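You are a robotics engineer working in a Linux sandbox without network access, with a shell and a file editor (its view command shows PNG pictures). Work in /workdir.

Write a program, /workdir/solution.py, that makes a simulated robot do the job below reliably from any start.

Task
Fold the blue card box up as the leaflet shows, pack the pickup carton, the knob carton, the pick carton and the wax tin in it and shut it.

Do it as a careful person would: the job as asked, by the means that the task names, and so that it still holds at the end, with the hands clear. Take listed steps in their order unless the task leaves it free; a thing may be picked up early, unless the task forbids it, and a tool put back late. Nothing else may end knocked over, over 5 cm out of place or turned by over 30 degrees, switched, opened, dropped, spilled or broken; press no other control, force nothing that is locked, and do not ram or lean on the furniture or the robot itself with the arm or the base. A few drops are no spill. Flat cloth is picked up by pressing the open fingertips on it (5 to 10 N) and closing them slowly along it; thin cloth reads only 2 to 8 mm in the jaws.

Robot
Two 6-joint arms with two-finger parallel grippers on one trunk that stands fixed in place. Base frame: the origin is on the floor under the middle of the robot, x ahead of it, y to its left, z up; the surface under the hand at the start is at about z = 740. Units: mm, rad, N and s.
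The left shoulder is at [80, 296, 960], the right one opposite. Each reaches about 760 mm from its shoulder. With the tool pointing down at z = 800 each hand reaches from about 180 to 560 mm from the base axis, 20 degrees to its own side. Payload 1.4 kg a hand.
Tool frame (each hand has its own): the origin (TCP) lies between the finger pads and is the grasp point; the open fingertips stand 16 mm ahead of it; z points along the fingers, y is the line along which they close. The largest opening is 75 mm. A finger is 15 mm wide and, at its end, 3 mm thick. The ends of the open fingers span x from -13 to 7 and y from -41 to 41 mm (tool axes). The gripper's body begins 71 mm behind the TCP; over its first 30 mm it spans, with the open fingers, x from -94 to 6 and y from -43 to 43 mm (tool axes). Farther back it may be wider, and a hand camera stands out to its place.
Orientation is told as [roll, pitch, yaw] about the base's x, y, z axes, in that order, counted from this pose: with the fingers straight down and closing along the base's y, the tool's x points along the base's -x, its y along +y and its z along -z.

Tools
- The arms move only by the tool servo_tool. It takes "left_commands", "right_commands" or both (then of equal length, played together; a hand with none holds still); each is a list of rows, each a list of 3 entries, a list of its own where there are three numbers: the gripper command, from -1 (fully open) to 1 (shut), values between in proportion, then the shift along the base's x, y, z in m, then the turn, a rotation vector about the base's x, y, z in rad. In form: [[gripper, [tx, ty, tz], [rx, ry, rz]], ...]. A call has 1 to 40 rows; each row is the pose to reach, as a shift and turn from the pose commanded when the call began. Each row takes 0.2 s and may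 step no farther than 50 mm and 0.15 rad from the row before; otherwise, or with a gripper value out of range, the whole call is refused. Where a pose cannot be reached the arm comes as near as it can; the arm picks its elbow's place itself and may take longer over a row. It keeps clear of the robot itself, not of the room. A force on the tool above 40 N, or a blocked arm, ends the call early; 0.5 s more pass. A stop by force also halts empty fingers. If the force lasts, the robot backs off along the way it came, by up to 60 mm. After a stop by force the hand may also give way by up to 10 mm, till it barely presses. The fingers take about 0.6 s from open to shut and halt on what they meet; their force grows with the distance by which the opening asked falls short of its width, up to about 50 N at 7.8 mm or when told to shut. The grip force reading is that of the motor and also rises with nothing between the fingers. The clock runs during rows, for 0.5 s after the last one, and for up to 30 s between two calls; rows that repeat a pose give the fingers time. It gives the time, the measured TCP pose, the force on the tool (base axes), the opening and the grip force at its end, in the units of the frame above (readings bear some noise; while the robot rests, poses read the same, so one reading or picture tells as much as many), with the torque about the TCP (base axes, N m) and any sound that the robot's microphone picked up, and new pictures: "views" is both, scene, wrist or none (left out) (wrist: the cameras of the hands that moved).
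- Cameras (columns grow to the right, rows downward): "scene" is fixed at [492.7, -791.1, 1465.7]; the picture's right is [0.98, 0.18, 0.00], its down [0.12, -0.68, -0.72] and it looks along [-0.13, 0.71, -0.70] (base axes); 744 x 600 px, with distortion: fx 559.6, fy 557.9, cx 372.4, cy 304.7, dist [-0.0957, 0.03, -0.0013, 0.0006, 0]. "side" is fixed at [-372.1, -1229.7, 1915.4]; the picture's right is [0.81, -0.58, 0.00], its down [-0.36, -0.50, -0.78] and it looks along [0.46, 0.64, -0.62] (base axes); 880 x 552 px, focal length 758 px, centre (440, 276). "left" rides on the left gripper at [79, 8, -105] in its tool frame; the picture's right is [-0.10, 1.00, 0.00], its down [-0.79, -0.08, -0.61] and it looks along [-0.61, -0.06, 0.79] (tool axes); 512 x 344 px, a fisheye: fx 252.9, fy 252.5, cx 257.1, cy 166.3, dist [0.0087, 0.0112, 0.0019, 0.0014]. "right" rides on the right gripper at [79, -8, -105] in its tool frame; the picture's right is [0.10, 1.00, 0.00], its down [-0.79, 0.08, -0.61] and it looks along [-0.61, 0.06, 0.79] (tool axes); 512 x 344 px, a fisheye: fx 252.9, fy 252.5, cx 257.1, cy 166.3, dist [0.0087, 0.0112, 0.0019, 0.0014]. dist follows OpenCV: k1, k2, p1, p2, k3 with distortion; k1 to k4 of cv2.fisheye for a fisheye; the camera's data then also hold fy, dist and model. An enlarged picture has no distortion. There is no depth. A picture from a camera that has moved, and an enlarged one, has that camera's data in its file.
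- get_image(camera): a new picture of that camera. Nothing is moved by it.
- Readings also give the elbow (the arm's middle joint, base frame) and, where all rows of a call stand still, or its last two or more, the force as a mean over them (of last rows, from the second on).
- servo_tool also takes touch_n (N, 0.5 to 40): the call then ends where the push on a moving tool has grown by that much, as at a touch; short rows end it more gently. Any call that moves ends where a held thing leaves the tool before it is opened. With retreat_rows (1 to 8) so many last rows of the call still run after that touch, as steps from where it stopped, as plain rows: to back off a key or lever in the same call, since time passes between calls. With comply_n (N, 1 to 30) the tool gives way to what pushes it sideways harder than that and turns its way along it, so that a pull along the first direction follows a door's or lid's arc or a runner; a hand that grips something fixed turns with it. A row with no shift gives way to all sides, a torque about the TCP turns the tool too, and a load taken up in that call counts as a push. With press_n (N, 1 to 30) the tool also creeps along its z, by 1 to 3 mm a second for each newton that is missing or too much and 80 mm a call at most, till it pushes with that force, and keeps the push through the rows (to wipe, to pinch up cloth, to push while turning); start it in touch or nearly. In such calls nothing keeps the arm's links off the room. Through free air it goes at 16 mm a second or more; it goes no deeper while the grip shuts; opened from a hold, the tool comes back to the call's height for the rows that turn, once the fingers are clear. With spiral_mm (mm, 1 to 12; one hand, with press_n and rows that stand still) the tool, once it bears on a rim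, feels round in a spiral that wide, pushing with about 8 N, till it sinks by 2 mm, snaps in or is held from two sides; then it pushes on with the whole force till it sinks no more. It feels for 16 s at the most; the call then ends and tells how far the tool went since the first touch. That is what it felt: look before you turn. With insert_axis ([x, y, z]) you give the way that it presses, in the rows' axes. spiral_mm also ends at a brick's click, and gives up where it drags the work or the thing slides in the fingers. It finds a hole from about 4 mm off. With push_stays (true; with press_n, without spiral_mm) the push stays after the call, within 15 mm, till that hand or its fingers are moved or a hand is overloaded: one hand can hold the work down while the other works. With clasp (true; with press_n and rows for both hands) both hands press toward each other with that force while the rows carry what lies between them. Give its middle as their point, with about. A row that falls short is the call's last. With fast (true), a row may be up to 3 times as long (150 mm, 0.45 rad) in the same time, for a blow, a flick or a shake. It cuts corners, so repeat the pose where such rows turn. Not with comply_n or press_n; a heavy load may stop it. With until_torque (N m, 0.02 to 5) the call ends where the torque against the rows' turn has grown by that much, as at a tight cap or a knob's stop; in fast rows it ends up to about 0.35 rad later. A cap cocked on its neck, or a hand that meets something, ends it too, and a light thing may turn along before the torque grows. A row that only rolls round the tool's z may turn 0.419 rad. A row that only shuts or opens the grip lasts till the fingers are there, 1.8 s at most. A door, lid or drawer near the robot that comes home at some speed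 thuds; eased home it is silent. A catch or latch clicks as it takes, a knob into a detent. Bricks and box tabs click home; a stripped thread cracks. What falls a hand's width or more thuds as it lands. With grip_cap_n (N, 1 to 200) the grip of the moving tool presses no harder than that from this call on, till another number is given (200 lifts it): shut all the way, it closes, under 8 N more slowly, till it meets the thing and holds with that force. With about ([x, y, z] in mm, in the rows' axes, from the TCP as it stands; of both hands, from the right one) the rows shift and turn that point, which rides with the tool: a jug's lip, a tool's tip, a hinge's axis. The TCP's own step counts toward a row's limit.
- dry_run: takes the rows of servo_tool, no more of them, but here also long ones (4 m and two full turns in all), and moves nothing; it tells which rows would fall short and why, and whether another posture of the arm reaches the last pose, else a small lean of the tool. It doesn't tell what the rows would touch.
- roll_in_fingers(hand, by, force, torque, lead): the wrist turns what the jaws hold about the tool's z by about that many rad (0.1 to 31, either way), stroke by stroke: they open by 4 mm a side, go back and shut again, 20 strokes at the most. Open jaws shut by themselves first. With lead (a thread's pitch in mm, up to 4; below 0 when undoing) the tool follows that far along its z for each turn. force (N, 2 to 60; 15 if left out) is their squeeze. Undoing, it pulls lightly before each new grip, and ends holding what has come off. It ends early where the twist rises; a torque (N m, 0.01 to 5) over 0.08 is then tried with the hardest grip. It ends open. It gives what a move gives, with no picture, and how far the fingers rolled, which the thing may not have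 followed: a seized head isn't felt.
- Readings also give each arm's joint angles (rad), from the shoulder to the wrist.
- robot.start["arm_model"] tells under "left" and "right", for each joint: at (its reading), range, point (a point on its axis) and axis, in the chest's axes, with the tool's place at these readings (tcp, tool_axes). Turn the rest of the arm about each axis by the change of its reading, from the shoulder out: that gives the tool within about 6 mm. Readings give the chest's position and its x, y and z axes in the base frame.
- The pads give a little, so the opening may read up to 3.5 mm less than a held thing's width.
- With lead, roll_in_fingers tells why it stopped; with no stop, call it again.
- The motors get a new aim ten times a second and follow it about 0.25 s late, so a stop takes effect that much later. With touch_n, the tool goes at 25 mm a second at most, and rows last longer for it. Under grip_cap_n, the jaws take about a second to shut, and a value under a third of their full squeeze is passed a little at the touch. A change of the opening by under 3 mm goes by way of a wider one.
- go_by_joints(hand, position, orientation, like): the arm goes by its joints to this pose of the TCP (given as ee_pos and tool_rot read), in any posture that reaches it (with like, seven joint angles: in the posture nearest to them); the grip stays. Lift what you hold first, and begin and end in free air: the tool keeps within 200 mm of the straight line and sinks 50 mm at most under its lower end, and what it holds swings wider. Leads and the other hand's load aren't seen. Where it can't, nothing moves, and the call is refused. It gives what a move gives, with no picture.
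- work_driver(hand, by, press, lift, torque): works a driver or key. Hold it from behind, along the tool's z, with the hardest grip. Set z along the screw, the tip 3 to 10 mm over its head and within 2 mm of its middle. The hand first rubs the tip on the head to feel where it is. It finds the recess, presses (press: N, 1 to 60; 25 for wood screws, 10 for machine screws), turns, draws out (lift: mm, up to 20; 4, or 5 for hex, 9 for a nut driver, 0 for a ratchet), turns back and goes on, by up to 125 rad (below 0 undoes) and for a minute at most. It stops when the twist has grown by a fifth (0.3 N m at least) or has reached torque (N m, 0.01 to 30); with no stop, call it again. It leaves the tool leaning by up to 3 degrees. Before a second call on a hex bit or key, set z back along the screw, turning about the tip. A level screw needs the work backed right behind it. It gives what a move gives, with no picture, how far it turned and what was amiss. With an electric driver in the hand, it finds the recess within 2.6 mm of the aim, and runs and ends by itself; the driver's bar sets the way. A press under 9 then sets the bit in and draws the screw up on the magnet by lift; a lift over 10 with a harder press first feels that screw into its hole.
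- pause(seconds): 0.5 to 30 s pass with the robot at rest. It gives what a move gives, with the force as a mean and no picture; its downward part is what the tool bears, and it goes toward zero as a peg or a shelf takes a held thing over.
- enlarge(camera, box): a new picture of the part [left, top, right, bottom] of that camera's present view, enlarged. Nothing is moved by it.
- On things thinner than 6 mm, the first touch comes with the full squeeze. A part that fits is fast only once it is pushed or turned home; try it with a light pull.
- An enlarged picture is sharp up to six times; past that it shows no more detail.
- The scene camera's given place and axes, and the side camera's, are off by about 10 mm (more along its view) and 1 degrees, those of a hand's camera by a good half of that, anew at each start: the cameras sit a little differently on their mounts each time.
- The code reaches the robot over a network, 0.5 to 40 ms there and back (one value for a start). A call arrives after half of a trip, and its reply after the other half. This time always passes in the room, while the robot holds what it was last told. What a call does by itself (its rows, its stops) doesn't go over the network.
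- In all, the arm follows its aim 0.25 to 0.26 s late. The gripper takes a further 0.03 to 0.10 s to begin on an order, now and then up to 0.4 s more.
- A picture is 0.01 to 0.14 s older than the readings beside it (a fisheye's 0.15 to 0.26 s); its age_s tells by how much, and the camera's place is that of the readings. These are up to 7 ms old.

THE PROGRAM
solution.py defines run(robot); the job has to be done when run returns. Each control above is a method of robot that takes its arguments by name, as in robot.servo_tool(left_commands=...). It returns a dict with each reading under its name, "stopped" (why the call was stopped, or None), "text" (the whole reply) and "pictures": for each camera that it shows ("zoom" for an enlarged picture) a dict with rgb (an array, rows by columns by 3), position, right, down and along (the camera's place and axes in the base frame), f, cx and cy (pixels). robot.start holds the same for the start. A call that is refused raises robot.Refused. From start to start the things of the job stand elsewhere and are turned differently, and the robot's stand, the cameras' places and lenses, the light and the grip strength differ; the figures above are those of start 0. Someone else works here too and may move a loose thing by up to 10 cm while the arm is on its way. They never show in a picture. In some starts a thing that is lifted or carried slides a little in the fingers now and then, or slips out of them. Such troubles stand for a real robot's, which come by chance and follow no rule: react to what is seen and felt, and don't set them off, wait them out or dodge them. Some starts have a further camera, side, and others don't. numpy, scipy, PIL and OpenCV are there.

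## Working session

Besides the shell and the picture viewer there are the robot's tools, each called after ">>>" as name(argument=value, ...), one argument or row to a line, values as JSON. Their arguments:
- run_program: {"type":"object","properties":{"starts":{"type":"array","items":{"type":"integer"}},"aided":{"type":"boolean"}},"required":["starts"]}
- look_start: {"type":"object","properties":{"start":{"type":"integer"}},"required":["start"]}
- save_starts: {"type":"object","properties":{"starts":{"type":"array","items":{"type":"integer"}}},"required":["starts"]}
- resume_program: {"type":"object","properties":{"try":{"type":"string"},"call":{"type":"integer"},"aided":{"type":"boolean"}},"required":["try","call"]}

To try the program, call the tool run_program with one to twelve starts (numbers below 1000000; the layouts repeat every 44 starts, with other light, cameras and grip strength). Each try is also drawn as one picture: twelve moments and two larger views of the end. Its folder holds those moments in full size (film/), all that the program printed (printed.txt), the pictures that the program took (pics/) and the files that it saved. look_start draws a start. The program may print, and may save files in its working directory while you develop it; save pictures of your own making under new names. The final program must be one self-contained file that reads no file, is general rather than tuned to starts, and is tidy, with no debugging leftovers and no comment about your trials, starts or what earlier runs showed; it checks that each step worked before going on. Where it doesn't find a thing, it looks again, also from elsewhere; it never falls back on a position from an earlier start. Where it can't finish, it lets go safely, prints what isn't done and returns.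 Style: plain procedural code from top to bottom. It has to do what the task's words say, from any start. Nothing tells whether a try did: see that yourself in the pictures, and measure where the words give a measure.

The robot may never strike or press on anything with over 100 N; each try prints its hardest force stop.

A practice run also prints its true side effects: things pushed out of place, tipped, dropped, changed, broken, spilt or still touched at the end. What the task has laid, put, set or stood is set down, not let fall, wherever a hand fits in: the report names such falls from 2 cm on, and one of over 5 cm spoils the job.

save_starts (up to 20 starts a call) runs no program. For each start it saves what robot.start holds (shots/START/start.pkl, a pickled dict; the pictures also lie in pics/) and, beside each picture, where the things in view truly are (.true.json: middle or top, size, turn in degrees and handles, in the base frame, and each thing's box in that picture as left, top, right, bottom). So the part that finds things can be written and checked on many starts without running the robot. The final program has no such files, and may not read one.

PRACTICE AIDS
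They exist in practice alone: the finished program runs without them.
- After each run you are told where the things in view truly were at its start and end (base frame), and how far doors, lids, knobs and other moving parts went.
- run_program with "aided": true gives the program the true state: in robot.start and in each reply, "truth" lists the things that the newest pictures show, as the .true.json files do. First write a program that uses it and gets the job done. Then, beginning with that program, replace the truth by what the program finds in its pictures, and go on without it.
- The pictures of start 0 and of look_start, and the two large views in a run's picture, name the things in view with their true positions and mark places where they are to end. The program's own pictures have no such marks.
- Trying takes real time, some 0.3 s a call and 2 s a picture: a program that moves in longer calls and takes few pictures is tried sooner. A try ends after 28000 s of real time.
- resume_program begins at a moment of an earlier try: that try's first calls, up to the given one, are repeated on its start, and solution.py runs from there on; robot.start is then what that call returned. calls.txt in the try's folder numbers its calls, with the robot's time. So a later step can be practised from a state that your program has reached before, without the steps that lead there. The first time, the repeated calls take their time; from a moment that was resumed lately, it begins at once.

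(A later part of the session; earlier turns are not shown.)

```bash
cd /workdir; for r in 022 023 025 026 027 029 030; do echo "== $r"; awk '/^def run/,0' runs/${r}_start0/solution.py | grep -n -B1 -A1 "cap" | cut -c1-230 | head -8;  cut -c1-150 runs/${r}_start0/printed.txt | head -14; done; cat dev/build.py; cat dev/ed.py
```

```text
== 022
10-    u=L(true(h)[0]+true(h)[1]@[0,S['r'][h+'_finger_gap']/2,16])[0]-3
11:    for a,cap in ((-1,5.5),(3,6),(7,6.5),(10,7),(13,8),(16,9),(20,11),(25,12),(30,13),(36,14),(42,14)):
12-        g=S['r'][h+'_finger_gap']
13-        w=list(at((-154+g,v,0),ori(-90,a),g,1,F=(0,0,N))); w[2]=40; A[h]['gap']=40
14:        go(h,w,step=2,grip_cap_n=cap); show(h,(a,cap))
15-        if S['r'][h+'_finger_gap']<44: break
64 l (-156.6 10.7 -2.5) (-91.0 10.7 0.3) e(0 1 -1) g 65.7 6.9 F(1 3 -19) | 
(-1, 5.5) l (-157.4 10.7 -1.0) (-91.7 10.6 0.1) e(-3 1 0) g 65.7 7.8 F(3 5 -18) | S-1.6
(3, 6) l (-156.6 10.7 4.1) (-91.2 10.6 0.7) e(-3 1 1) g 65.5 6.4 F(2 4 -18) | S-6.7
(7, 6.5) l (-156.1 10.8 8.1) (-91.3 10.7 0.4) e(-3 1 0) g 65.2 5.3 F(2 -5 -17) | S-11.5
(10, 7) l (-135.3 10.5 7.2) (-96.9 10.3 0.8) e(5 0 -2) g 38.9 0.0 F(-1 8 -18) | box[-3.  0.  1.] -0 t0
open l (-162.9 10.5 14.9) (-94.6 10.4 0.7) e(-5 0 2) g 69.8 0.0 F(0 6 -17) | box[-3.  0.  1.] -0 t0
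10s l (-162.8 10.6 14.7) (-94.4 10.4 0.7) e(-5 0 2) g 69.8 0.0 F(0 6 -16) | box[-3.  0.  1.] -0 t0
== 023
10-    u=L(true(h)[0]+true(h)[1]@[0,S['r'][h+'_finger_gap']/2,16])[0]-3
11:    for a,cap in ((0,6.5),(4,7.5),(5,10),(8,11),(11,12),(15,13),(20,14),(26,15),(33,15),(40,15)):
12-        g=S['r'][h+'_finger_gap']
13-        w=list(at((-154+g,v,0),ori(-90,a),g,1,F=(0,0,N))); w[2]=40; A[h]['gap']=40
14:        go(h,w,step=2,grip_cap_n=cap); show(h,(a,cap,S['r'][h+'_ft_torque']))
15-        if S['r'][h+'_finger_gap']<44: break
60.5 l (-155.4 10.1 -2.7) (-93.3 10.2 0.0) e(-0 0 -1) g 62.2 7.1 F(1 -2 -20) | 
(0, 6.5, [0.27, -0.69, 0.06]) l (-155.7 10.2 -0.2) (-93.8 10.1 0.1) e(-2 0 -0) g 61.9 6.6 F(2 3 -19) | S-2.7
(4, 7.5, [0.31, -0.75, 0.03]) l (-155.4 10.1 3.5) (-93.6 10.0 0.3) e(-2 0 -0) g 61.9 5.7 F(2 0 -18) | S-6.7
(5, 10, [0.18, -0.45, 0.09]) l (-141.7 9.9 4.1) (-98.5 9.6 0.4) e(3 -0 -0) g 43.4 0.1 F(-0 0 -19) | 
open l (-168.8 9.9 8.3) (-99.3 9.8 0.4) e(-7 -0 1) g 70.0 0.0 F(0 -0 -18) | 
10s l (-168.4 10.0 8.1) (-98.8 9.9 0.4) e(-6 -0 1) g 70.0 0.0 F(0 -4 -18) | 
== 025
5-    go(h,at((u,c,0),R,g,F=(0,0,N)),step=3); show(h,'press')
6:    def cap(w,n,**k):
7:        w=list(w); w[2]=A[h]['gap']=40; go(h,w,grip_cap_n=n,**k)
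8:    cap(at((u,c,0),R,g,F=(0,0,N)),6); show(h,'sq'); zh(h,0,55)
9-    v=L(true(h)[0]+true(h)[1]@[0,S['r'][h+'_finger_gap']/2,16])[1]
--
11-        g=S['r'][h+'_finger_gap']
12:        cap(at((u,v,0),ori(0,0,a),g,1,F=(0,0,N)),6,step=2); show(h,(a,S['r'][h+'_ft_torque']))
press r (-128.2 -141.9 -2.0) (-127.9 -67.2 0.3) e(-0 -0 -1) g 74.8 0.1 F(1 -1 -18) | 
sq r (-128.2 -141.0 -2.1) (-127.9 -68.5 0.2) e(-0 -1 -1) g 72.6 4.2 F(1 -1 -19) | 
(3, [0.21, 0.2, -0.02]) r (-127.7 -129.2 3.0) (-127.4 -73.1 0.6) e(0 3 -0) g 56.2 0.0 F(-4 -2 -11) | box[ 0. -2.  1.] -0 t0 BE-1.4
(10, [0.23, 0.17, 0.05]) r (-127.6 -113.5 7.6) (-127.2 -73.6 1.2) e(0 2 -0) g 40.4 0.1 F(-1 1 -13) | box[ 0. -4.  2.] -0 t0
open r (-127.6 -147.5 15.9) (-127.1 -74.3 1.0) e(1 -5 2) g 74.7 0.0 F(-1 0 -13) | box[ 0. -4.  2.] -0 t0
10s r (-127.7 -147.5 15.7) (-127.2 -74.2 1.0) e(0 -5 2) g 74.7 0.1 F(-1 -1 -13) | box[ 0. -4.  2.] -0 t0
== 026
5-    go(h,at((u,c,0),R,g,F=(0,0,N)),step=3); show(h,'press')
6:    def cap(w,n,**k):
7:        w=list(w); w[2]=A[h]['gap']=40; go(h,w,grip_cap_n=n,**k)
8-    for g in (70,66,62.5): go(h,at((u,c,0),R,g,F=(0,0,N))); show(h,'sq')
--
11-        g=S['r'][h+'_finger_gap']
12:        cap(at((u,v,0),ori(0,0,a),g,1,F=(0,0,N)),6,step=2); show(h,(a,S['r'][h+'_ft_torque']))
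13-        if S['r'][h+'_finger_gap']<44: break
press r (-124.4 -141.6 -1.8) (-124.4 -67.0 0.5) e(3 -0 -1) g 74.7 0.1 F(-1 -1 -17) | 
sq r (-124.2 -139.2 -1.9) (-124.4 -68.6 0.4) e(4 0 -1) g 70.6 4.6 F(1 1 -17) | box[ 0. -2.  1.] -0 t0
sq r (-124.1 -138.2 -1.6) (-124.3 -70.7 0.4) e(4 -0 -1) g 67.5 9.5 F(2 1 -17) | box[ 0. -2.  2.] -0 t0
sq r (-124.1 -137.3 -1.4) (-124.2 -72.8 0.3) e(4 -1 -1) g 64.5 10.0 F(1 1 -18) | 
(3, [0.45, 0.33, 0.07]) r (-123.7 -137.9 4.0) (-123.7 -73.7 0.5) e(4 -1 1) g 64.3 9.1 F(-1 3 -15) | BE-5.5
(10, [0.45, 0.36, 0.1]) r (-123.6 -136.5 12.0) (-123.6 -73.5 1.2) e(4 -1 1) g 64.0 7.8 F(-4 2 -13) | BE-12.9
(17, [0.4, 0.25, 0.04]) r (-123.8 -133.5 19.9) (-123.6 -72.7 1.4) e(4 0 1) g 63.6 6.0 F(2 2 -17) | BE-21.3
(25, [0.42, 0.17, 0.04]) r (-123.7 -128.5 26.7) (-123.4 -74.0 1.5) e(4 0 1) g 60.0 4.3 F(2 2 -17) | BE-28.2
TEXT right hand out of reach, approached as far as the arm can: row 3 (row 3: the arm would meet the robot's body; short by 5.0 mm and 0.052 rad)
(35, [0.1, 0.2, 0.09]) r (-123.5 -114.1 19.7) (-123.0 -77.6 2.0) e(5 -1 -5) g 40.6 0.2 F(1 1 -14) | box[1. 0. 2.] -0 t0 BE-10.0
open r (-123.8 -143.9 36.5) (-122.9 -78.5 1.9) e(4 -9 -1) g 74.0 0.1 F(-2 -1 -12) | box[1. 0. 2.] -0 t0 BE-10.0
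10s r (-123.9 -144.0 36.4) (-122.9 -78.5 1.9) e(4 -9 -1) g 74.0 0.0 F(-2 -0 -11) | BE-10.0
== 027
ST x=354 y=-99 th=25
press r (122.4 -141.9 -3.3) (122.2 -67.2 -1.0) e(-3 -0 -2) g 74.8 0.1 F(-3 0 -17) | 
sq r (122.5 -136.7 -3.4) (122.5 -74.2 -1.1) e(-2 -1 -2) g 62.5 2.3 F(1 -0 -18) | box[ 0. -1.  1.] 0 t0
10 r (123.1 -123.4 7.5) (123.2 -78.7 -0.0) e(-2 4 -2) g 45.3 0.0 F(5 1 -14) | box[ 0. -1.  1.] 0 t0
25 r (123.5 -111.9 16.3) (123.2 -76.8 0.4) e(-2 0 -2) g 38.5 0.1 F(6 2 -15) | box[ 0. -1.  1.] 0 t0
open r (122.9 -138.8 72.0) (122.9 -71.5 39.3) e(-2 -2 -0) g 74.8 0.0 F(2 2 2) | box[ 0. -1.  2.] 0 t0
ST x=355 y=-100 th=25
== 029
ST x=354 y=-99 th=25
press r (120.0 -141.1 -4.0) (119.8 -66.4 -1.5) e(-3 -0 -3) g 74.8 0.1 F(4 -2 -19) | 
[(72.5, 2.8), (69.6, 6.3)]
sq r (120.3 -137.5 -3.7) (120.0 -67.9 -1.6) e(-3 1 -2) g 69.6 6.3 F(-5 2 -19) | box[ 0. -1.  1.] 0 t0
10 r (120.4 -127.7 9.4) (120.5 -73.1 -0.1) e(-3 2 -2) g 55.4 0.1 F(-7 -0 -14) | box[ 1. -2.  1.] 0 t0
25 r (120.5 -107.1 15.8) (120.5 -71.8 0.0) e(-2 3 -5) g 38.7 0.1 F(6 0 -17) | box[ 1. -3.  1.] 0 t0
open r (121.3 -128.0 70.4) (120.8 -60.5 37.7) e(-2 -2 -2) g 75.0 0.0 F(-0 1 2) | box[ 1. -3.  1.] 0 t0
ST x=356 y=-101 th=25
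== 030
ST x=354 y=-99 th=25
-- 0 0 6
0:g71.5 f0.0 o[-140.4   -4.2] i[-68.9  -1.6] e0.1
1:g68.8 f2.3 o[-138.5   -4. ] i[-69.8  -1.8] e0.1
2:g66.5 f7.3 o[-137.    -3.9] i[-70.5  -1.9] e0.2
0:g66.5 f7.5 o[-137.    -2.5] i[-70.6  -1.4] e0.8
1:g66.5 f7.7 o[-137.6   -0.2] i[-71.1  -1.3] e3.0
4:g66.3 f7.1 o[-136.8    3.8] i[-70.7  -1. ] e6.8
11:g65.8 f5.1 o[-134.8   12. ] i[-70.3  -0.6] e14.7
ST x=355 y=-100 th=25
-- 0 6 8
0:g71.8 f1.7 o[-140.7   -4.1] i[-68.9  -1.8] e0.2
1:g68.7 f3.9 o[-138.4   -4. ] i[-69.7  -1.8] e0.1
2:g66.8 f10.5 o[-137.8   -3.7] i[-71.   -1.8] e0.1
"""build.py [dev suffix | stop=K | from=RUN:K ...]: concatenates the sources (and dev suffixes) into solution.py"""
import sys,glob,base64,pickle
src=''.join(open(f).read() for f in sorted(glob.glob('/workdir/dev/src/[0-9]_*.py'))).rstrip()+'\n'
for a in sys.argv[1:]:
    if a.startswith('stop='): src+=f"DEV['stop']={a[5:]}\n"
    elif a.startswith('from='):
        run,k=a[5:].split(':'); raw=open(f'/workdir/runs/{run}/state{k}.pkl','rb').read(); print('resume at call',pickle.loads(raw)['n'])
        src+=f"DEV['resume']={base64.b64encode(raw)!r}\n"
    else: src+='\n'+open(f'/workdir/dev/x/{a}.py').read()
open('/workdir/solution.py','w').write(src)
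import re
def sub(f,old,new,count=1):
    p=f'/workdir/dev/src/{f}.py' if f[0].isdigit() else f; s=open(p).read()
    assert s.count(old)>=1,('missing',f,old[:60]); assert count!=1 or s.count(old)==1,('many',f,old[:60])
    open(p,'w').write(s.replace(old,new))
def fn(f,name,new):
    """replace a top-level def"""
    p=f'/workdir/dev/src/{f}.py'; s=open(p).read()
    m=re.search(rf'^def {name}\(.*?(?=^\S|\Z)',s,re.S|re.M) if False else None
    i=s.index(f'\ndef {name}(')+1; m=re.compile(r'\n\n\n(?=\S)|\n+\Z').search(s,i)
    j=m.start(); new=new.strip('\n')
    open(p,'w').write(s[:i]+new+s[j:] if new else s[:i]+s[m.end():])
```

```bash
cd /workdir/dev/src; wc -l *; cat 1_arm* 2_box*
```

```text
   160 1_arm.py
   109 2_box.py
   204 3_ways.py
   220 4_plan.py
   269 5_motion.py
   408 6_sight.py
   157 7_table.py
   125 8_look.py
   651 9_steps.py
  2303 total
"""Folds the blue card box up, packs the four spares in it and shuts it.

The box is tracked as a jointed model that is fitted to the hand cameras' pictures; the same
fit calibrates the arms. Each fold is planned for both hands (one holds, one folds), played
with the expected forces fed forward, and measured before the next one begins.
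Lengths are in mm, forces in N, and angles in degrees except for the arms' joints.
"""
import re
from collections import namedtuple
from itertools import product

import cv2
import numpy as np
from scipy import ndimage
from scipy.spatial.transform import Rotation

rad, deg, norm = np.radians, np.degrees, np.linalg.norm


class Setback(Exception):
    """A move went wrong; the step may be tried again."""


class Failure(Exception):
    """A step cannot be finished."""


# ---------------------------------------------------------------- the arms

SIDE = {'left': 1, 'right': -1}
OTHER = {'left': 'right', 'right': 'left'}
TABLE = 740.0
UP = np.array([0.0, 0.0, 1.0])
DOWNWARD = np.diag([-1.0, 1.0, -1.0])
TIP = np.array([-3.0, 0.0, 16.0])  # the shut fingertips, in the tool's axes
JOINT_REF = rad([0, 0, 90, 90, 90, 0])
JOINT_MIN = np.array([-2.583, -1.535, 0.035, -1.535, 0.035, -2.059])
JOINT_MAX = np.array([3.019, 2.059, 3.054, 1.535, 3.106, 2.059])
JOINT_STIFFNESS = np.array([80, 80, 80, 10, 10, 10]) * 1000.0  # N mm a rad
JOINT_FRICTION = rad([0.3, 0.65, 0.5, 0.45, 0.35, 0.35])  # by how much a joint trails its aim

# A pose of the TCP, the opening, and the force and torque that the hand is to exert there.
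Way = namedtuple('Way', 'p R gap load', defaults=(0.0, np.zeros(6)))


def spin(axis, angle):
    """Rotation matrices about the x, y or z axis (0, 1, 2); the angle is in rad."""
    c, s = np.cos(angle), np.sin(angle)
    i, j = (axis + 1) % 3, (axis + 2) % 3
    R = np.zeros(np.shape(angle) + (3, 3))
    R[..., axis, axis] = 1
    R[..., i, i] = R[..., j, j] = c
    R[..., j, i], R[..., i, j] = s, -s
    return R


def from_rotvec(vector):
    return Rotation.from_rotvec(vector).as_matrix()


def to_rotvec(R):
    return Rotation.from_matrix(R).as_rotvec()


def sin(angle):
    return np.sin(rad(angle))


def cos(angle):
    return np.cos(rad(angle))


def wrapped(angle, period=360):
    return (angle + period / 2) % period - period / 2


def links(hand, q):
    """Origin and axes of the upper arm, the forearm, both wrist links and the tool."""
    s, d = SIDE[hand], np.asarray(q) - JOINT_REF
    R1 = spin(2, -s * d[..., 0])
    R2 = R1 @ spin(1, d[..., 1])
    R3 = R2 @ spin(1, d[..., 2])
    R4 = R3 @ spin(1, d[..., 3])
    R5 = R4 @ spin(0, s * d[..., 4])
    R6 = R5 @ spin(2, s * d[..., 5])
    shoulder = R1 @ [20, 0, 0] + [60, 300 * s, 960]
    elbow = shoulder + R2 @ [0, 0, 264]
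    wrist = elbow + R3 @ [245, 0, 60]
    knuckle = wrist + R4 @ [0, 0, -74]
    return [(shoulder, R2), (elbow, R3), (wrist, R4), (knuckle, R5),
            (knuckle + R6 @ [-44, 0, -166.3], R6 @ DOWNWARD)]


def forward(hand, q):
    return links(hand, q)[-1]


def inverse(hand, p, R):
    """Joint angles for tool poses, and how far (rad) they are within the arm's range."""
    s, flange = SIDE[hand], R @ DOWNWARD
    knuckle = p + flange @ [44, 0, 166.3] - [60, 300 * s, 960]
    azimuth = np.arctan2(knuckle[..., 1], knuckle[..., 0])
    M = spin(2, -azimuth) @ flange
    pitch = np.arctan2(M[..., 0, 2], M[..., 2, 2])
    tilt = np.arcsin(np.clip(-M[..., 1, 2], -1, 1))
    roll = np.arctan2(M[..., 1, 0], M[..., 1, 1])
    x = np.hypot(knuckle[..., 0], knuckle[..., 1]) - 20 + 74 * np.sin(pitch)
    z = knuckle[..., 2] + 74 * np.cos(pitch)
    upper, fore = 264, np.hypot(245, 60)
    stretch = (x * x + z * z - upper ** 2 - fore ** 2) / (2 * upper * fore)
    bend = np.arccos(np.clip(stretch, -1, 1))
    lift = np.arctan2(x, z) - np.arctan2(fore * np.sin(bend), upper + fore * np.cos(bend))
    elbow = bend - np.arctan2(245, 60)
    q = JOINT_REF + np.stack([-s * azimuth, lift, elbow, pitch - lift - elbow, s * tilt, s * roll], -1)
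    return q, np.minimum(np.minimum(q - JOINT_MIN, JOINT_MAX - q).min(-1), 0.88 - stretch)


def joints_at(hand, pose):
    return inverse(hand, pose[0], pose[1])[0]


def joint_axes(hand, q):
    """Direction of each joint's axis and a point on it."""
    s = SIDE[hand]
    (shoulder, R2), (elbow, _), (wrist, R4), (knuckle, R5), _ = links(hand, q)
    axes = np.broadcast_arrays(-s * UP, R2[..., 1], R2[..., 1], R2[..., 1], s * R4[..., 0], s * R5[..., 2])
    points = np.broadcast_arrays([60, 300 * s, 960], shoulder, elbow, wrist, knuckle, knuckle)
    return np.stack(axes, -2), np.stack(points, -2)


def joint_give(hand, q, load):
    """How far the soft joints give when the tool exerts this load."""
    axes, points = joint_axes(hand, q)
    torques = np.cross(forward(hand, q)[0][..., None, :] - points, load[..., None, :3]) + load[..., None, 3:]
    return (axes * torques).sum(-1) / JOINT_STIFFNESS


def force_to_shift(hand, q, shift):
    """The force at the tool under which the soft joints give by this shift."""
    axes, points = joint_axes(hand, q)
    rates = np.cross(axes, forward(hand, q)[0] - points)
    return np.linalg.solve(rates.T / JOINT_STIFFNESS @ rates, shift)


def fingertip(tip, R, gap=0.0, force=(0, 0, 0), finger=0, bearing=None):
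    """The way point with a finger's tip (-1, 1; 0 is between them) at `tip`.

    The force acts at that same finger unless `bearing` names another.
    """
    def lever(f):
        return R @ (TIP + [0, f * gap / 2, 0])
    torque = np.cross(lever(finger if bearing is None else bearing), force)
    return Way(tip - lever(finger), R, gap, np.r_[force, torque])


def shifted(way, by):
    """The same way point elsewhere and without its load."""
    return Way(way.p + by, way.R, way.gap)


# ---------------------------------------------------------------- the box
# Blank coordinates (u, v, w) start at the floor's middle: v runs toward the front wall, w up.
# '+' marks the side that is farther from the robot. A box state is a dict of the floor's
# x, y and turn, and of each panel's fold angle.

HALF_CARD = 1.5
Panel = namedtuple('Panel', 'parent hinge outward width outline')


def mirrored(half):
    return half + [(-u, v) for u, v in half[::-1]]


def make_panels():
    panels = {
        'floor': (None, (0, 0), (0, 1), 0, mirrored([(101.5, -81.4), (101.5, 81.4)])),
        'front': ('floor', (0, 81.4), (0, 1), 53.1, mirrored([(101.5, 81.4), (101.5, 134.5)])),
        'top': ('front', (0, 134.5), (0, 1), 6.6, mirrored([(98.5, 134.5), (98.5, 141.1)])),
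        'inner': ('top', (0, 141.1), (0, 1), 50.9, mirrored([(98.5, 141.1), (96.5, 192)])),
        'back': ('floor', (0, -81.4), (0, -1), 53.1, mirrored([(101.5, -134.5), (101.5, -81.4)])),
        'lid': ('back', (0, -134.5), (0, -1), 153, mirrored([(97.1, -287.5), (97.1, -134.5)])),
        'flap': ('lid', (0, -287.5), (0, -1), 44.5, mirrored([(81, -332), (92, -287.5)]))}
    for s, mark in ((1, '+'), (-1, '-')):
        for name, parent, (u, v), (du, dv), width, outline in (
                ('side', 'floor', (101.5, 0), (1, 0), 53.5,
                 [(101.5, -78.2), (155, -78.2), (155, 78.2), (101.5, 78.2)]),
                ('front ear', 'side' + mark, (128, 78.2), (0, 1), 59.3,
                 [(103.5, 78.2), (153.5, 78.2), (153.5, 118), (143, 137.5), (103.5, 137.5)]),
                ('back ear', 'side' + mark, (128, -78.2), (0, -1), 59.3,
                 [(104.5, -137.5), (143, -137.5), (153.5, -118), (153.5, -78.2), (104.5, -78.2)]),
                ('wing', 'lid', (97.1, -222), (1, 0), 45.9,
                 [(97.1, -280), (143, -262), (143, -187), (131, -166), (117, -151), (105, -142),
                  (97.1, -139.5)])):
            panels[name + mark] = (parent, (s * u, v), (s * du, dv), width, [(s * a, b) for a, b in outline][::s])
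    return {name: Panel(*entry[:4], np.array(entry[4], float)) for name, entry in panels.items()}


PANELS = make_panels()
FOLDS = list(PANELS)[1:]
RIDGE = -287.5  # v of the crease between the lid and its flap


def hinge_axes(name):
    """In blank coordinates: along the hinge, outward over the panel, and up."""
    du, dv = PANELS[name].outward
    return np.array([[dv, du, 0], [-du, dv, 0], [0, 0, 1.0]])


def frame(box, name='floor'):
    """Rotation and shift that take a panel's blank coordinates to the base frame."""
    if name == 'floor':
        return spin(2, rad(box['turn'])), np.array([box['x'], box['y'], TABLE + HALF_CARD])
    R, t = frame(box, PANELS[name].parent)
    if not box[name]:
        return R, t
    axes, pivot = hinge_axes(name), np.r_[PANELS[name].hinge, 0]
    fold = axes @ spin(0, rad(box[name])) @ axes.T
    return R @ fold, t + R @ (pivot - fold @ pivot)


def point(box, name, u, v, w=0.0):
    R, t = frame(box, name)
    return R @ [u, v, w] + t


def over_floor(box, u, v, height):
    return point(box, 'floor', u, v, height - HALF_CARD)


def hinge(box, name):
    """Middle of a panel's hinge and the axes that the panel has when it is unfolded."""
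    R, t = frame(box, PANELS[name].parent)
    return R @ np.r_[PANELS[name].hinge, 0] + t, R @ hinge_axes(name)


def outline(box, name):
    R, t = frame(box, name)
    return PANELS[name].outline @ R[:, :2].T + t


def lineage(name):
    """The folds that move this panel."""
    return [] if name == 'floor' else [name] + lineage(PANELS[name].parent)


def carried_by(names):
    return [other for other in FOLDS if set(names) & set(lineage(other))]


def bounds(name):
    """Outward normals and offsets of the planes that bound a panel, its two faces last."""
    corners = PANELS[name].outline
    edges = np.roll(corners, -1, 0) - corners
    normals = np.c_[edges[:, 1], -edges[:, 0], np.zeros(len(edges))] / norm(edges, axis=1)[:, None]
    return np.vstack([normals, UP, -UP]), np.r_[(normals[:, :2] * corners).sum(1), HALF_CARD, HALF_CARD]


BOUNDS = {name: bounds(name) for name in PANELS}


def states_between(a, b, count):
    return [{k: a[k] + (b[k] - a[k]) * s for k in a} for s in np.linspace(0, 1, count + 1)[1:]]


def leaning(box, yaw=0, lean_u=0, lean_v=0):
    """A downward tool, turned by yaw from the box's axes, its top leaning toward +u and +v."""
    return frame(box)[0] @ from_rotvec(rad([-lean_v, lean_u, 0])) @ spin(2, rad(yaw)) @ DOWNWARD
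```

```bash
cd /workdir/dev/src; cat 3_ways* 4_plan*
```

```text
# ---------------------------------------------------------------- the moves, as way points
# A fold's way has four parts: coming near, the swing, the part that is followed closely, and leaving.

# The outline of the shut, wedge-shaped fingers in the tool's axes.
WEDGE = np.array([(x, y * (3.5 + 0.18 * d), TIP[2] - d)
                  for d in range(0, 46, 3) for x in (7, -3, -13 - 0.84 * d) for y in (-1, 1)])
SIDEWAYS_LIMIT = 8.0  # the soft wrist counts as blocked under much more side load than this


def bearable(lean, force):
    """The part of a downward force that a leaning tool can bear."""
    return min(force, SIDEWAYS_LIMIT / max(0.1, sin(lean)))


def across_hinge(box, name, grasp, out, up, lean, gap, finger, force=(0, 0), bearing=None):
    """A way point with the fingers closing across a hinge, in that hinge's axes.

    finger 1 is the outer one, -1 the inner one; a positive lean tips the hand inward;
    the force is given as (outward, up).
    """
    origin, axes = hinge(box, name)
    flip = grasp['flip']
    R = axes @ spin(0, rad(lean)) @ spin(1, rad(grasp['pitch'])) @ spin(2, np.pi * (flip < 0)) @ DOWNWARD
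    return fingertip(origin + axes @ [grasp['along'], out, up], R, gap, axes @ np.r_[0, force],
                     finger * flip, None if bearing is None else bearing * flip)


def against(box, name, u, v, R, force=0.0, clear=0.0, within=None, drag=0.0, face=-1):
    """Shut fingers against a panel's outer (-1) or inner (1) face, their tip over (u, v)."""
    Q, t = frame(box, name)
    wedge = (WEDGE - TIP) @ R.T @ Q + [u, v, 0]
    depth = (-face * wedge[within(wedge) if within else slice(None), 2]).max()
    return fingertip(Q @ [u, v, face * (HALF_CARD + clear + depth)] + t, R, 0, Q @ [0, drag, -face * force])


def lift_way(box, name, grasp):
    """The poses that bound a lift: astride the flat panel, and rolled inward."""
    width = PANELS[name].width
    return [across_hinge(box, name, grasp, width + 10, 45, 0, 75, 1),
            across_hinge(box, name, grasp, width + 10, -1, -3, 72, 1, (0, -15), 0),
            across_hinge(box, name, grasp, 3, 3, 18, width, -1, (-3, -19)),
            across_hinge(box, name, grasp, 3, 3, LIFT_ROLL, width, -1, (-3, -13)),
            across_hinge(box, name, grasp, 0, 55, LIFT_ROLL, width + 16, -1)]


LIFT_ROLL = 37


def push_way(box, name, grasp, over):
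    """The outer finger takes a raised panel's edge and bends it over to `over` degrees."""
    width, start = PANELS[name].width, np.clip(box[name], 3, 110)
    stiffness = {'side': 4.5, 'wing': 3.4, 'flap': 2.6}[name.rstrip('+-')]
    overlap = np.clip(width * sin(start) - 2, 4, 13)

    def at(angle, effort=1.0, clear=0.0, up=0.0):
        c, s = cos(angle), sin(angle)
        moment = effort * stiffness * min(0.38 * angle + 5.6, angle - start + 10)
        if angle < 90:
            out = width * c + HALF_CARD * s
            high = width * s - HALF_CARD * c - np.interp(angle, (75, 90), (overlap, overlap + 2))
            early = np.interp(angle, (30, 75), (1, 0))
            force = (-5 * effort * early - 1.3 * moment / width * (1 - early), 0.5 * moment / width * early)
        else:
            r = np.interp(angle, (90, 120, 160), (width - overlap - 2, width - 18, width - 15))
            out, high = r * c + HALF_CARD * s, r * s - HALF_CARD * c
            force = (-moment / r * s, moment / r * c)
        up += 8 * abs(sin(grasp['pitch']))  # the fingertip's lower corner leads
        return across_hinge(box, name, grasp, out + clear, high + up, np.interp(angle, (60, 90), (-8, 0)),
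                            np.interp(angle, (25, 80), (width + 14, 30)), 1, force)

    rest = 0.62 * (over - 9) - 12
    return ([at(start, 0, 9, 50), at(start, 0, 9, 4)],
            [at(start, 0, 8), at(start, 0), at(start, 0.5)] + [at(a) for a in np.linspace(start, max(start, 88), 11)],
            [at(a) for a in np.linspace(max(start, 88), over, 2 + int(abs(over - 88) / 12))[1:]] + [at(over)] * 2,
            [at(a, 0) for a in np.linspace(over, rest, 7)[1:]] + [at(rest, 0, 4, 50)])


def ear_way(box, name, grasp, over):
    """The shut fingers swing an ear round its upright hinge to `over` degrees."""
    s, end = (1 if name.endswith('+') else -1), PANELS[name].outward[1]

    def at(angle, effort=1.0, clear=0.0, height=28.0):
        R = leaning(box, grasp['yaw'] + s * end * (max(angle, 55) - 90), grasp['pitch'], end * grasp['lean'])
        return against({**box, name: angle}, name, s * (101.5 + height), end * 121.2, R,
                       effort * (0.0163 * angle + 0.3), clear, lambda wedge: s * wedge[:, 0] < 156)

    before, after = at(box[name], 0, 12), at(over - 55, 0, 6, 20)
    return ([shifted(before, 60 * UP), before],
            [at(a, height=np.interp(a, (80, 145), (32, 20))) for a in np.linspace(box[name], over, 13)],
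            [],
            [at(a, 0, height=20) for a in np.linspace(over, over - 55, 5)[1:]] + [after, shifted(after, 65 * UP)])


def nudge_way(box, name, grasp, to):
    """The shut fingers push a standing panel a little way in or out."""
    way_in = np.sign(to - box[name])
    r = PANELS[name].width - 15

    def at(angle, force=0.0, clear=0.0):
        off = way_in * (HALF_CARD + 5.5 + clear)
        return across_hinge(box, name, grasp, r * cos(angle) + off * sin(angle), r * sin(angle) - off * cos(angle),
                            0, 0, 0, (-way_in * force * sin(angle), way_in * force * cos(angle)))

    before, after = at(box[name], 0, 9), at(to - 14 * way_in, 0, 6)
    return ([shifted(before, 50 * UP), before],
            [at(a, f) for a, f in zip(np.linspace(box[name], to, 4), (0.5, 1.5, 2.5, 3))],
            [at(to, 3)],
            [at(to - 6 * way_in), after, shifted(after, 50 * UP)])


# Rolling the front over: the angles of the front wall, its top and the inner wall's added
# bend; the hand's lean and opening; the forces across and along the inner wall; and how far
# from its hinge the finger bears.
ROLL = np.array([(0, 0, 0, 28, 0, 0, 0, 48), (20, 7, 12, 28, 0, 2, 0, 40), (45, 8, 14, 28, 0, 3, 0, 36),
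                 (70, 8, 14, 28, 0, 3.5, 0, 28), (89, 10, 16, 28, 60, 6, 1, 17), (90, 30, 18, 25, 60, 10, 3.5, 18),
                 (90, 60, 18, 18, 56, 10, 3.5, 22), (90, 80, 20, 8, 46, 10, 3, 26)], float)


def roll_states(box):
    rows = [[np.interp(x, range(len(ROLL)), column) for column in ROLL.T] for x in np.arange(0, 7.1, 0.5)]
    bend = min(box['inner'], 20)
    return [({**box, 'front': row[0], 'top': row[1], 'inner': bend + row[2]}, row[3:]) for row in rows]


def roll_way(box, grasp):
    """The fingers raise the front wall by the inner wall and turn that down over the ears."""
    way = []
    for state, (lean, gap, across, along, r) in roll_states(box):
        R = leaning(box, 0, grasp['pitch'], lean)
        if state['front'] < 89:
            tip = against(state, 'inner', 0, 141.1 + r, R, within=lambda wedge: wedge[:, 1] < 192.5).p + R @ TIP
        else:
            tip = point(state, 'inner', 0, 141.1 + r, -HALF_CARD)
        way.append(fingertip(tip, R, gap, frame(state, 'inner')[0] @ [0, along, across], -1))
    return way


def astride_front(box, grasp, height, gap, force=0.0):
    """The fingers on both sides of the doubled front wall."""
    return fingertip(point(box, 'floor', 0, 82.9, height), leaning(box, 0, grasp['pitch']), gap, -force * UP, 1, 0)


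def pinch_wall(box, name, grasp, height, gap):
    thick = name == 'front'
    return across_hinge(box, name, grasp, -3.3 * thick, height, 0, gap, 0)


def pinch_flap(box, gap, r=22.0, force=0.0):
    """The fingers on both sides of the flap, coming from its edge."""
    Q, t = frame(box, 'flap')
    R = np.c_[np.cross(Q[:, 2], Q[:, 1]), Q[:, 2], Q[:, 1]]
    return fingertip(Q @ [-40, RIDGE - r, 0] + t, R, gap, force * frame(box, 'lid')[0][:, 2])


def behind_lid(box, force=0.0, clear=0.0):
    """The shut fingers behind the lid, just under its ridge."""
    slope = box['back'] + box['lid']
    lean = np.interp(slope, (10, 60, 125, 156), (28, 22, 22, 34))
    R, ahead = leaning(box, 0, 0, -lean), frame(box)[0][:, 1]
    if slope + lean < 100:
        tip = point(box, 'lid', -35, RIDGE) + 20 * R[:, 2] - (9 + clear) * R[:, 1]
    else:
        tip = point(box, 'lid', -35, RIDGE + 20, -HALF_CARD - clear - 3.5 * abs(sin(slope + lean)))
    return fingertip(tip, R, 0, force * (frame(box, 'lid')[0][:, 2] + np.interp(slope, (20, 70), (1.2, 0)) * ahead))


def astride_ridge(box, on_lid=0.0, on_flap=0.0, lean=None, gap=None, above=0.0, clear=0.0):
    """One fingertip on the lid and, unless lean and gap are given, the other on the flap."""
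    inner = point(box, 'lid', 45, RIDGE + 25, -HALF_CARD - above)
    span = (point(box, 'flap', 45, RIDGE - 31, -HALF_CARD - clear) - inner) @ frame(box)[0]
    gap = norm(span) if gap is None else gap
    R = leaning(box, 0, 0, deg(np.arctan2(-span[2], span[1])) if lean is None else lean)
    way = fingertip(inner, R, gap, on_lid * frame(box, 'lid')[0][:, 2], -1)
    return way._replace(load=way.load + fingertip(inner, R, gap, on_flap * frame(box, 'flap')[0][:, 2], 1).load)


def standing(place, height, grasp, gap, force=(0, 0, 0)):
    """The fingertips level, their lowest corner this high over a place (x, y, turn)."""
    R = spin(2, rad(place[2] + grasp['yaw'])) @ spin(1, rad(grasp['pitch'])) @ DOWNWARD
    return fingertip(np.r_[place[:2], TABLE + height + 10 * abs(sin(grasp['pitch']))], R, gap, force)


def astride_item(place, height, grasp, gap):
    """The fingers on both sides of a spare, their pads at its middle."""
    ahead = 8 * sin(-grasp['pitch']) - 2
    turn = place[2] + grasp['yaw']
    return standing(place + ahead * np.array([cos(turn), sin(turn), 0]), height, grasp, gap)


def drag_way(start, end, top, grasp, gap):
    """The fingertips press on a thing whose top is this high, and slide it over the table."""
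    down = -bearable(abs(grasp['pitch']) + 20, 10) * UP
    pull = down + np.r_[0.36 * norm(down) * (end - start)[:2] / norm((end - start)[:2]), 0]
    return [standing(place, top + height, grasp, gap, force) for place, height, force in (
        (start, 55, 0 * UP), (start, 7, 0 * UP), (start, -7, 0 * UP), (start, -5, down), (start, -5, pull),
        (end, -5, pull), (end, -5, down), (end, 0, 0 * UP), (end, 55, 0 * UP))]


def behind_box(box, height, down=0.0, ahead=0.0):
    """The shut fingers on the table behind the back wall, as a stop for the box."""
    return fingertip(over_floor(box, 10, -88.5 - 0.16 * max(height, 0), height), leaning(box, 0, 0, -9), 0,
                     frame(box)[0] @ [0, ahead, -down])


# ---------------------------------------------------------------- clearances

# Balls that cover an arm: link, centre in its axes, radius, and the finger that it rides on.
ARM_BALLS = [(1, 60, 0, 60, 30, 0), (1, 131, 0, 55, 36, 0), (1, 190, 0, 60, 28, 0), (2, 4, 13, -2, 41, 0),
             (2, 1, -17, -1, 38, 0), (2, 71, 0, -79, 36, 0), (2, 67, 0, -48, 33, 0), (3, -10, 0, 2, 35, 0),
             (3, 0, 0, -26, 31, 0), (4, -44, 0, -110, 30, 0), (4, 86, 0, -124, 15, 0), (4, 41, 0, -116, 7, 0)]
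ARM_BALLS += [(4, x, y, -80, 11, 0) for x in (-5, -45, -85) for y in (-35, 35)]
FINGER_BALLS = [(4, x, f * r, TIP[2] - d, r, f) for f in (-1, 1)
                for d, r, back in ((12, 3, 23), (28, 4.5, 37), (46, 6.5, 52), (62, 9, 72), (77, 12, 93))
                for x in np.linspace(7 - r, r - back, 3)]
BALLS = np.array(ARM_BALLS + FINGER_BALLS, float)
RADII = BALLS[:, 4]
BODY = len(ARM_BALLS)
PLATE = np.array([[-200, -500, 800], [160, 500, 860]])  # what the arms stand on
AMPLE = 22.0  # more clearance than this is no better

# The x of the table's near edge and of the leaflet's foot, and an added margin round the robot itself.
room = {'near': 0.0, 'far': 900.0, 'margin': 0.0}


def balls_at(hand, q, gap):
    parts = links(hand, q)
    centres = []
    for link in range(1, 5):
        origin, R = parts[link]
        own = BALLS[BALLS[:, 0] == link]
        local = own[:, 1:4] + np.multiply.outer(np.multiply.outer(gap, own[:, 5]), [0, 0.5, 0])
        centres.append(origin[..., None, :] + local @ np.swapaxes(R, -1, -2))
    return np.concatenate(centres, -2)


def off_room(balls):
    """Clearance from the table and the leaning leaflet."""
    x, height = balls[..., :BODY, 0], balls[..., :BODY, 2] - TABLE
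    leaflet = 0.82 * (room['far'] + 0.7 * height - x)
    return (np.minimum(leaflet, height) - RADII[:BODY]).min(-1)


def off_stand(hand, q):
    """Clearance from the robot's own stand, which it keeps as if the fingers were open."""
    balls = balls_at(hand, q, np.full(q.shape[:-1], 75))
    plate = norm(np.maximum(np.maximum(PLATE[0] - balls, balls - PLATE[1]), 0), axis=-1) - 6
    foot = np.hypot(np.hypot(balls[..., 0] - 60, np.abs(balls[..., 1]) - 300), np.maximum(balls[..., 2] - 970, 0)) - 68
    return (np.minimum(plate, foot) - RADII).min(-1) - room['margin']


def off_panels(balls, states, names=FOLDS):
    """Clearance from those of the named panels that are raised in these states."""
    least = np.full(balls.shape[:-2], 99.0)
    for state, name in product(states, names):
        if outline(state, name)[:, 2].max() > TABLE + 8:
            R, t = frame(state, name)
            beyond = (balls - t) @ (R @ BOUNDS[name][0].T) - BOUNDS[name][1]
            gaps = np.hypot(np.maximum(beyond[..., :-2].max(-1), 0), beyond[..., -1] + HALF_CARD) - RADII
            least = np.minimum(least, gaps.min(-1) - HALF_CARD)
    return least


def off_arm(balls, others):
    """Clearance from the other arm in all of the given poses."""
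    others = others.reshape(-1, len(BALLS), 3)
    flat = others.reshape(-1, 3)
    squares = (balls * balls).sum(-1)[..., None] + (flat * flat).sum(-1) - 2 * balls @ flat.T
    return ((np.sqrt(np.maximum(squares, 0)) - np.tile(RADII, len(others))).min(-1) - RADII).min(-1) - 4 - room['margin']


def off_limits(slack):
    """The joints' distance from their stops, as a clearance."""
    return 4 * deg(slack) - 8


def off_robot(hand, q, load):
    """Clearance from the stand and the joints' stops, also of the aims that give this load."""
    aims = q - arms[hand]['offset'] + joint_give(hand, q, load)
    return np.min([off_limits(np.minimum(aims - JOINT_MIN, JOINT_MAX - aims).min(-1)) + 8,
                   off_stand(hand, q), off_stand(hand, aims)], 0)


def sweep(hand, way):
    """The arm's balls along a way, and its least clearance from the room and the robot itself."""
    q, slack = inverse(hand, np.array([w.p for w in way]), np.array([w.R for w in way]))
    balls = balls_at(hand, q, np.array([w.gap for w in way]))
    least = min(off_limits(slack).min(), off_room(balls).min())
    if least > -20:
        least = min(least, off_robot(hand, q, np.array([w.load for w in way])).min())
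    return balls, least


# ---------------------------------------------------------------- choosing hands and grasps

HOLD_POSES = [(lean, from_rotvec(rad(lean) * np.array([cos(toward), sin(toward), 0])) @ spin(2, rad(yaw)) @ DOWNWARD)
              for lean, toward in [(0, 0)] + list(product((15, 28, 40), range(0, 360, 30)))
              for yaw in range(-180, 180, 30)]
# Places to hold the box down: u, v and a cost.
ON_FLOOR = [(u, v, abs(u) / 30) for u in (-60, -30, 0, 30, 60) for v in (-50, -20, 15, 50)]
ON_FRONT = [(u, v, v / 12) for u in (-60, -20, 20, 60) for v in (110, 165)]
ON_LID = [(u, v, abs(u) / 30) for u in (-60, -30, 0, 30, 60) for v in (-155, -185, -220)]

Plan = namedtuple('Plan', 'score hand grasp balls hold')
NO_PLAN = Plan(-99, None, None, None, None)


def options(**choices):
    """All grasps that these choices give, the earlier choices being the preferred ones."""
    return [(1.5 * sum(rank for rank, _ in picks), {key: value for key, (_, value) in zip(choices, picks)})
            for picks in product(*map(enumerate, choices.values()))]


def plan_hold(hand, states, spots, others):
    """The best way for this hand to press the box down, clear of the folding and the other arm."""
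    spots = [s for s in spots if over_floor(states[0], s[0], s[1], 0)[0] > room['near'] + 25]
    if not spots:
        return -99, None
    tips = np.array([over_floor(states[0], u, v, 2 * HALF_CARD) for u, v, _ in spots])
    spot, pose = np.divmod(np.arange(len(spots) * len(HOLD_POSES)), len(HOLD_POSES))
    R = np.array([R for _, R in HOLD_POSES])[pose]
    cost = (np.array([lean for lean, _ in HOLD_POSES])[pose] / 12) ** 2 + np.array(spots)[spot, 2]
    q, slack = inverse(hand, tips[spot] - R @ TIP, R)
    usable = np.flatnonzero(off_limits(slack) > 0)
    best = (-99, None)
    for chunk in np.array_split(usable[np.argsort(cost[usable])], 1 + len(usable) // 150):
        if not len(chunk) or best[0] > AMPLE - cost[chunk[0]]:
            break
        balls = balls_at(hand, q[chunk], np.zeros(len(chunk)))
        least = np.min([off_limits(slack[chunk]), off_room(balls), off_arm(balls, others),
                        off_robot(hand, q[chunk], np.r_[-17 * UP, 0, 0, 0]), 1.5 * off_panels(balls, states)], 0)
        score = np.minimum(least, AMPLE) - cost[chunk] * np.clip(least / AMPLE, 0, 0.9)
        k = chunk[score.argmax()]
        if score.max() > best[0]:
            best = (score.max(), (spots[spot[k]][:2], R[k]))
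    return best


def plan(box, make_way, grasps, touched=(), states=None, spots=None, clutter=None):
    """The best grasp for a move and, if spots are given, how the other hand holds the box."""
    still = [name for name in FOLDS if name not in carried_by(touched)]
    rated = []
    for cost, grasp in grasps:
        balls, least = sweep(grasp['hand'], make_way(grasp))
        if least > -20:
            least = min(least, 1.5 * off_panels(balls, [box], still).min() + 6)
            if clutter is not None:
                least = min(least, (np.maximum(on_map(clutter, balls), balls[..., 2] - TABLE - 36) - RADII).min() + 10)
        score = min(least, AMPLE) - cost * np.clip(least / AMPLE, 0, 0.9)
        rated.append(Plan(score, grasp['hand'], grasp, balls, None))
    rated.sort(key=lambda option: -option.score)
    if spots is None:
        return rated[0]
    best = rated[0]._replace(score=-99)
    for option in rated[:10]:
        if option.score <= best.score or best.score > 12:
            break
        score, hold = plan_hold(OTHER[option.hand], states, spots, option.balls)
        if min(score, option.score) > best.score:
            best = option._replace(score=min(score, option.score), hold=hold)
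    return best


def plan_lift(box, name):
    def on_table(grasp):
        return lift_way(box, name, grasp)[1].p[0] > room['near'] + 12 + 36 * (name in ('side-', 'wing-'))
    reach = 12 if name.startswith('wing') else 35
    grasps = options(hand=('right', 'left'), flip=(1, -1), along=(0, -reach, reach), pitch=(3, -3))
    grasps = [option for option in grasps if on_table(option[1])]
    return plan(box, lambda grasp: lift_way(box, name, grasp), grasps, [name]) if grasps else NO_PLAN


def fold_way(box, name, grasp, over):
    if over < box[name] + 25:
        return nudge_way(box, name, grasp, over)
    return (ear_way if 'ear' in name else push_way)(box, name, grasp, over)


def plan_fold(box, name, over):
    if 'ear' in name:
        grasps = options(hand=('left', 'right'), yaw=(0, 180), lean=(20, 35), pitch=(0, -15, 15, -30, 30))
    else:
        reach = 15 if name.startswith('wing') else 45
        grasps = options(hand=('right', 'left'), flip=(1, -1), along=(0, -reach, reach), pitch=(0, -12, 12, -22, 22))
    if 'lid' in lineage(name):
        spots = ON_LID
    else:
        spots = ON_FLOOR + (ON_FRONT if name.startswith('side') and box['inner'] < 5 else [])

    def key_poses(grasp):
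        before, swing, closely, after = fold_way(box, name, grasp, over)
        return before + swing[3::3] + closely[::2] + after[-1:]
    states = [{**box, name: angle} for angle in np.linspace(box[name], over, 5)]
    return plan(box, key_poses, grasps, [name], states, spots)


def plan_roll(box):
    def key_poses(grasp):
        return roll_way(box, grasp)[::2] + [astride_front(box, grasp, height, 38) for height in (7, 70)]
    states = [state for state, _ in roll_states(box)[::2]]
    return plan(box, key_poses, options(hand=('left',), pitch=(0, -6, 6)), ['front', 'side+', 'side-'], states,
                [spot for spot in ON_FLOOR if abs(spot[0]) < 40 and spot[1] < 0])


def standing_walls(box):
    return [name for name in ('front', 'side-', 'side+') if 70 < box[name] < 105]


def drag_point(box):
    return np.r_[point(box, 'floor', 0, -60)[:2], 0]


def plan_move(box, goal):
    """How to move the box: by a wall, or, while none stands, by pressing on it."""
    walls = standing_walls(box)
    if not walls:
        grasps = options(hand=('right', 'left'), yaw=(0, 30, -30, 60, -60), pitch=(0, -12, -24))
        return plan(box, lambda grasp: drag_way(drag_point(box), drag_point(goal), 3, grasp, 60), grasps)
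    grasps = options(hand=('right', 'left'), wall=walls, flip=(1, -1), along=(0, -40, 40), pitch=(0, -15, 15, -28, 28))

    def key_poses(grasp):
        return [pinch_wall(state, grasp['wall'], grasp, height, 36) for state in (box, goal) for height in (25, 80)]
    return plan(box, key_poses, grasps, FOLDS)
```

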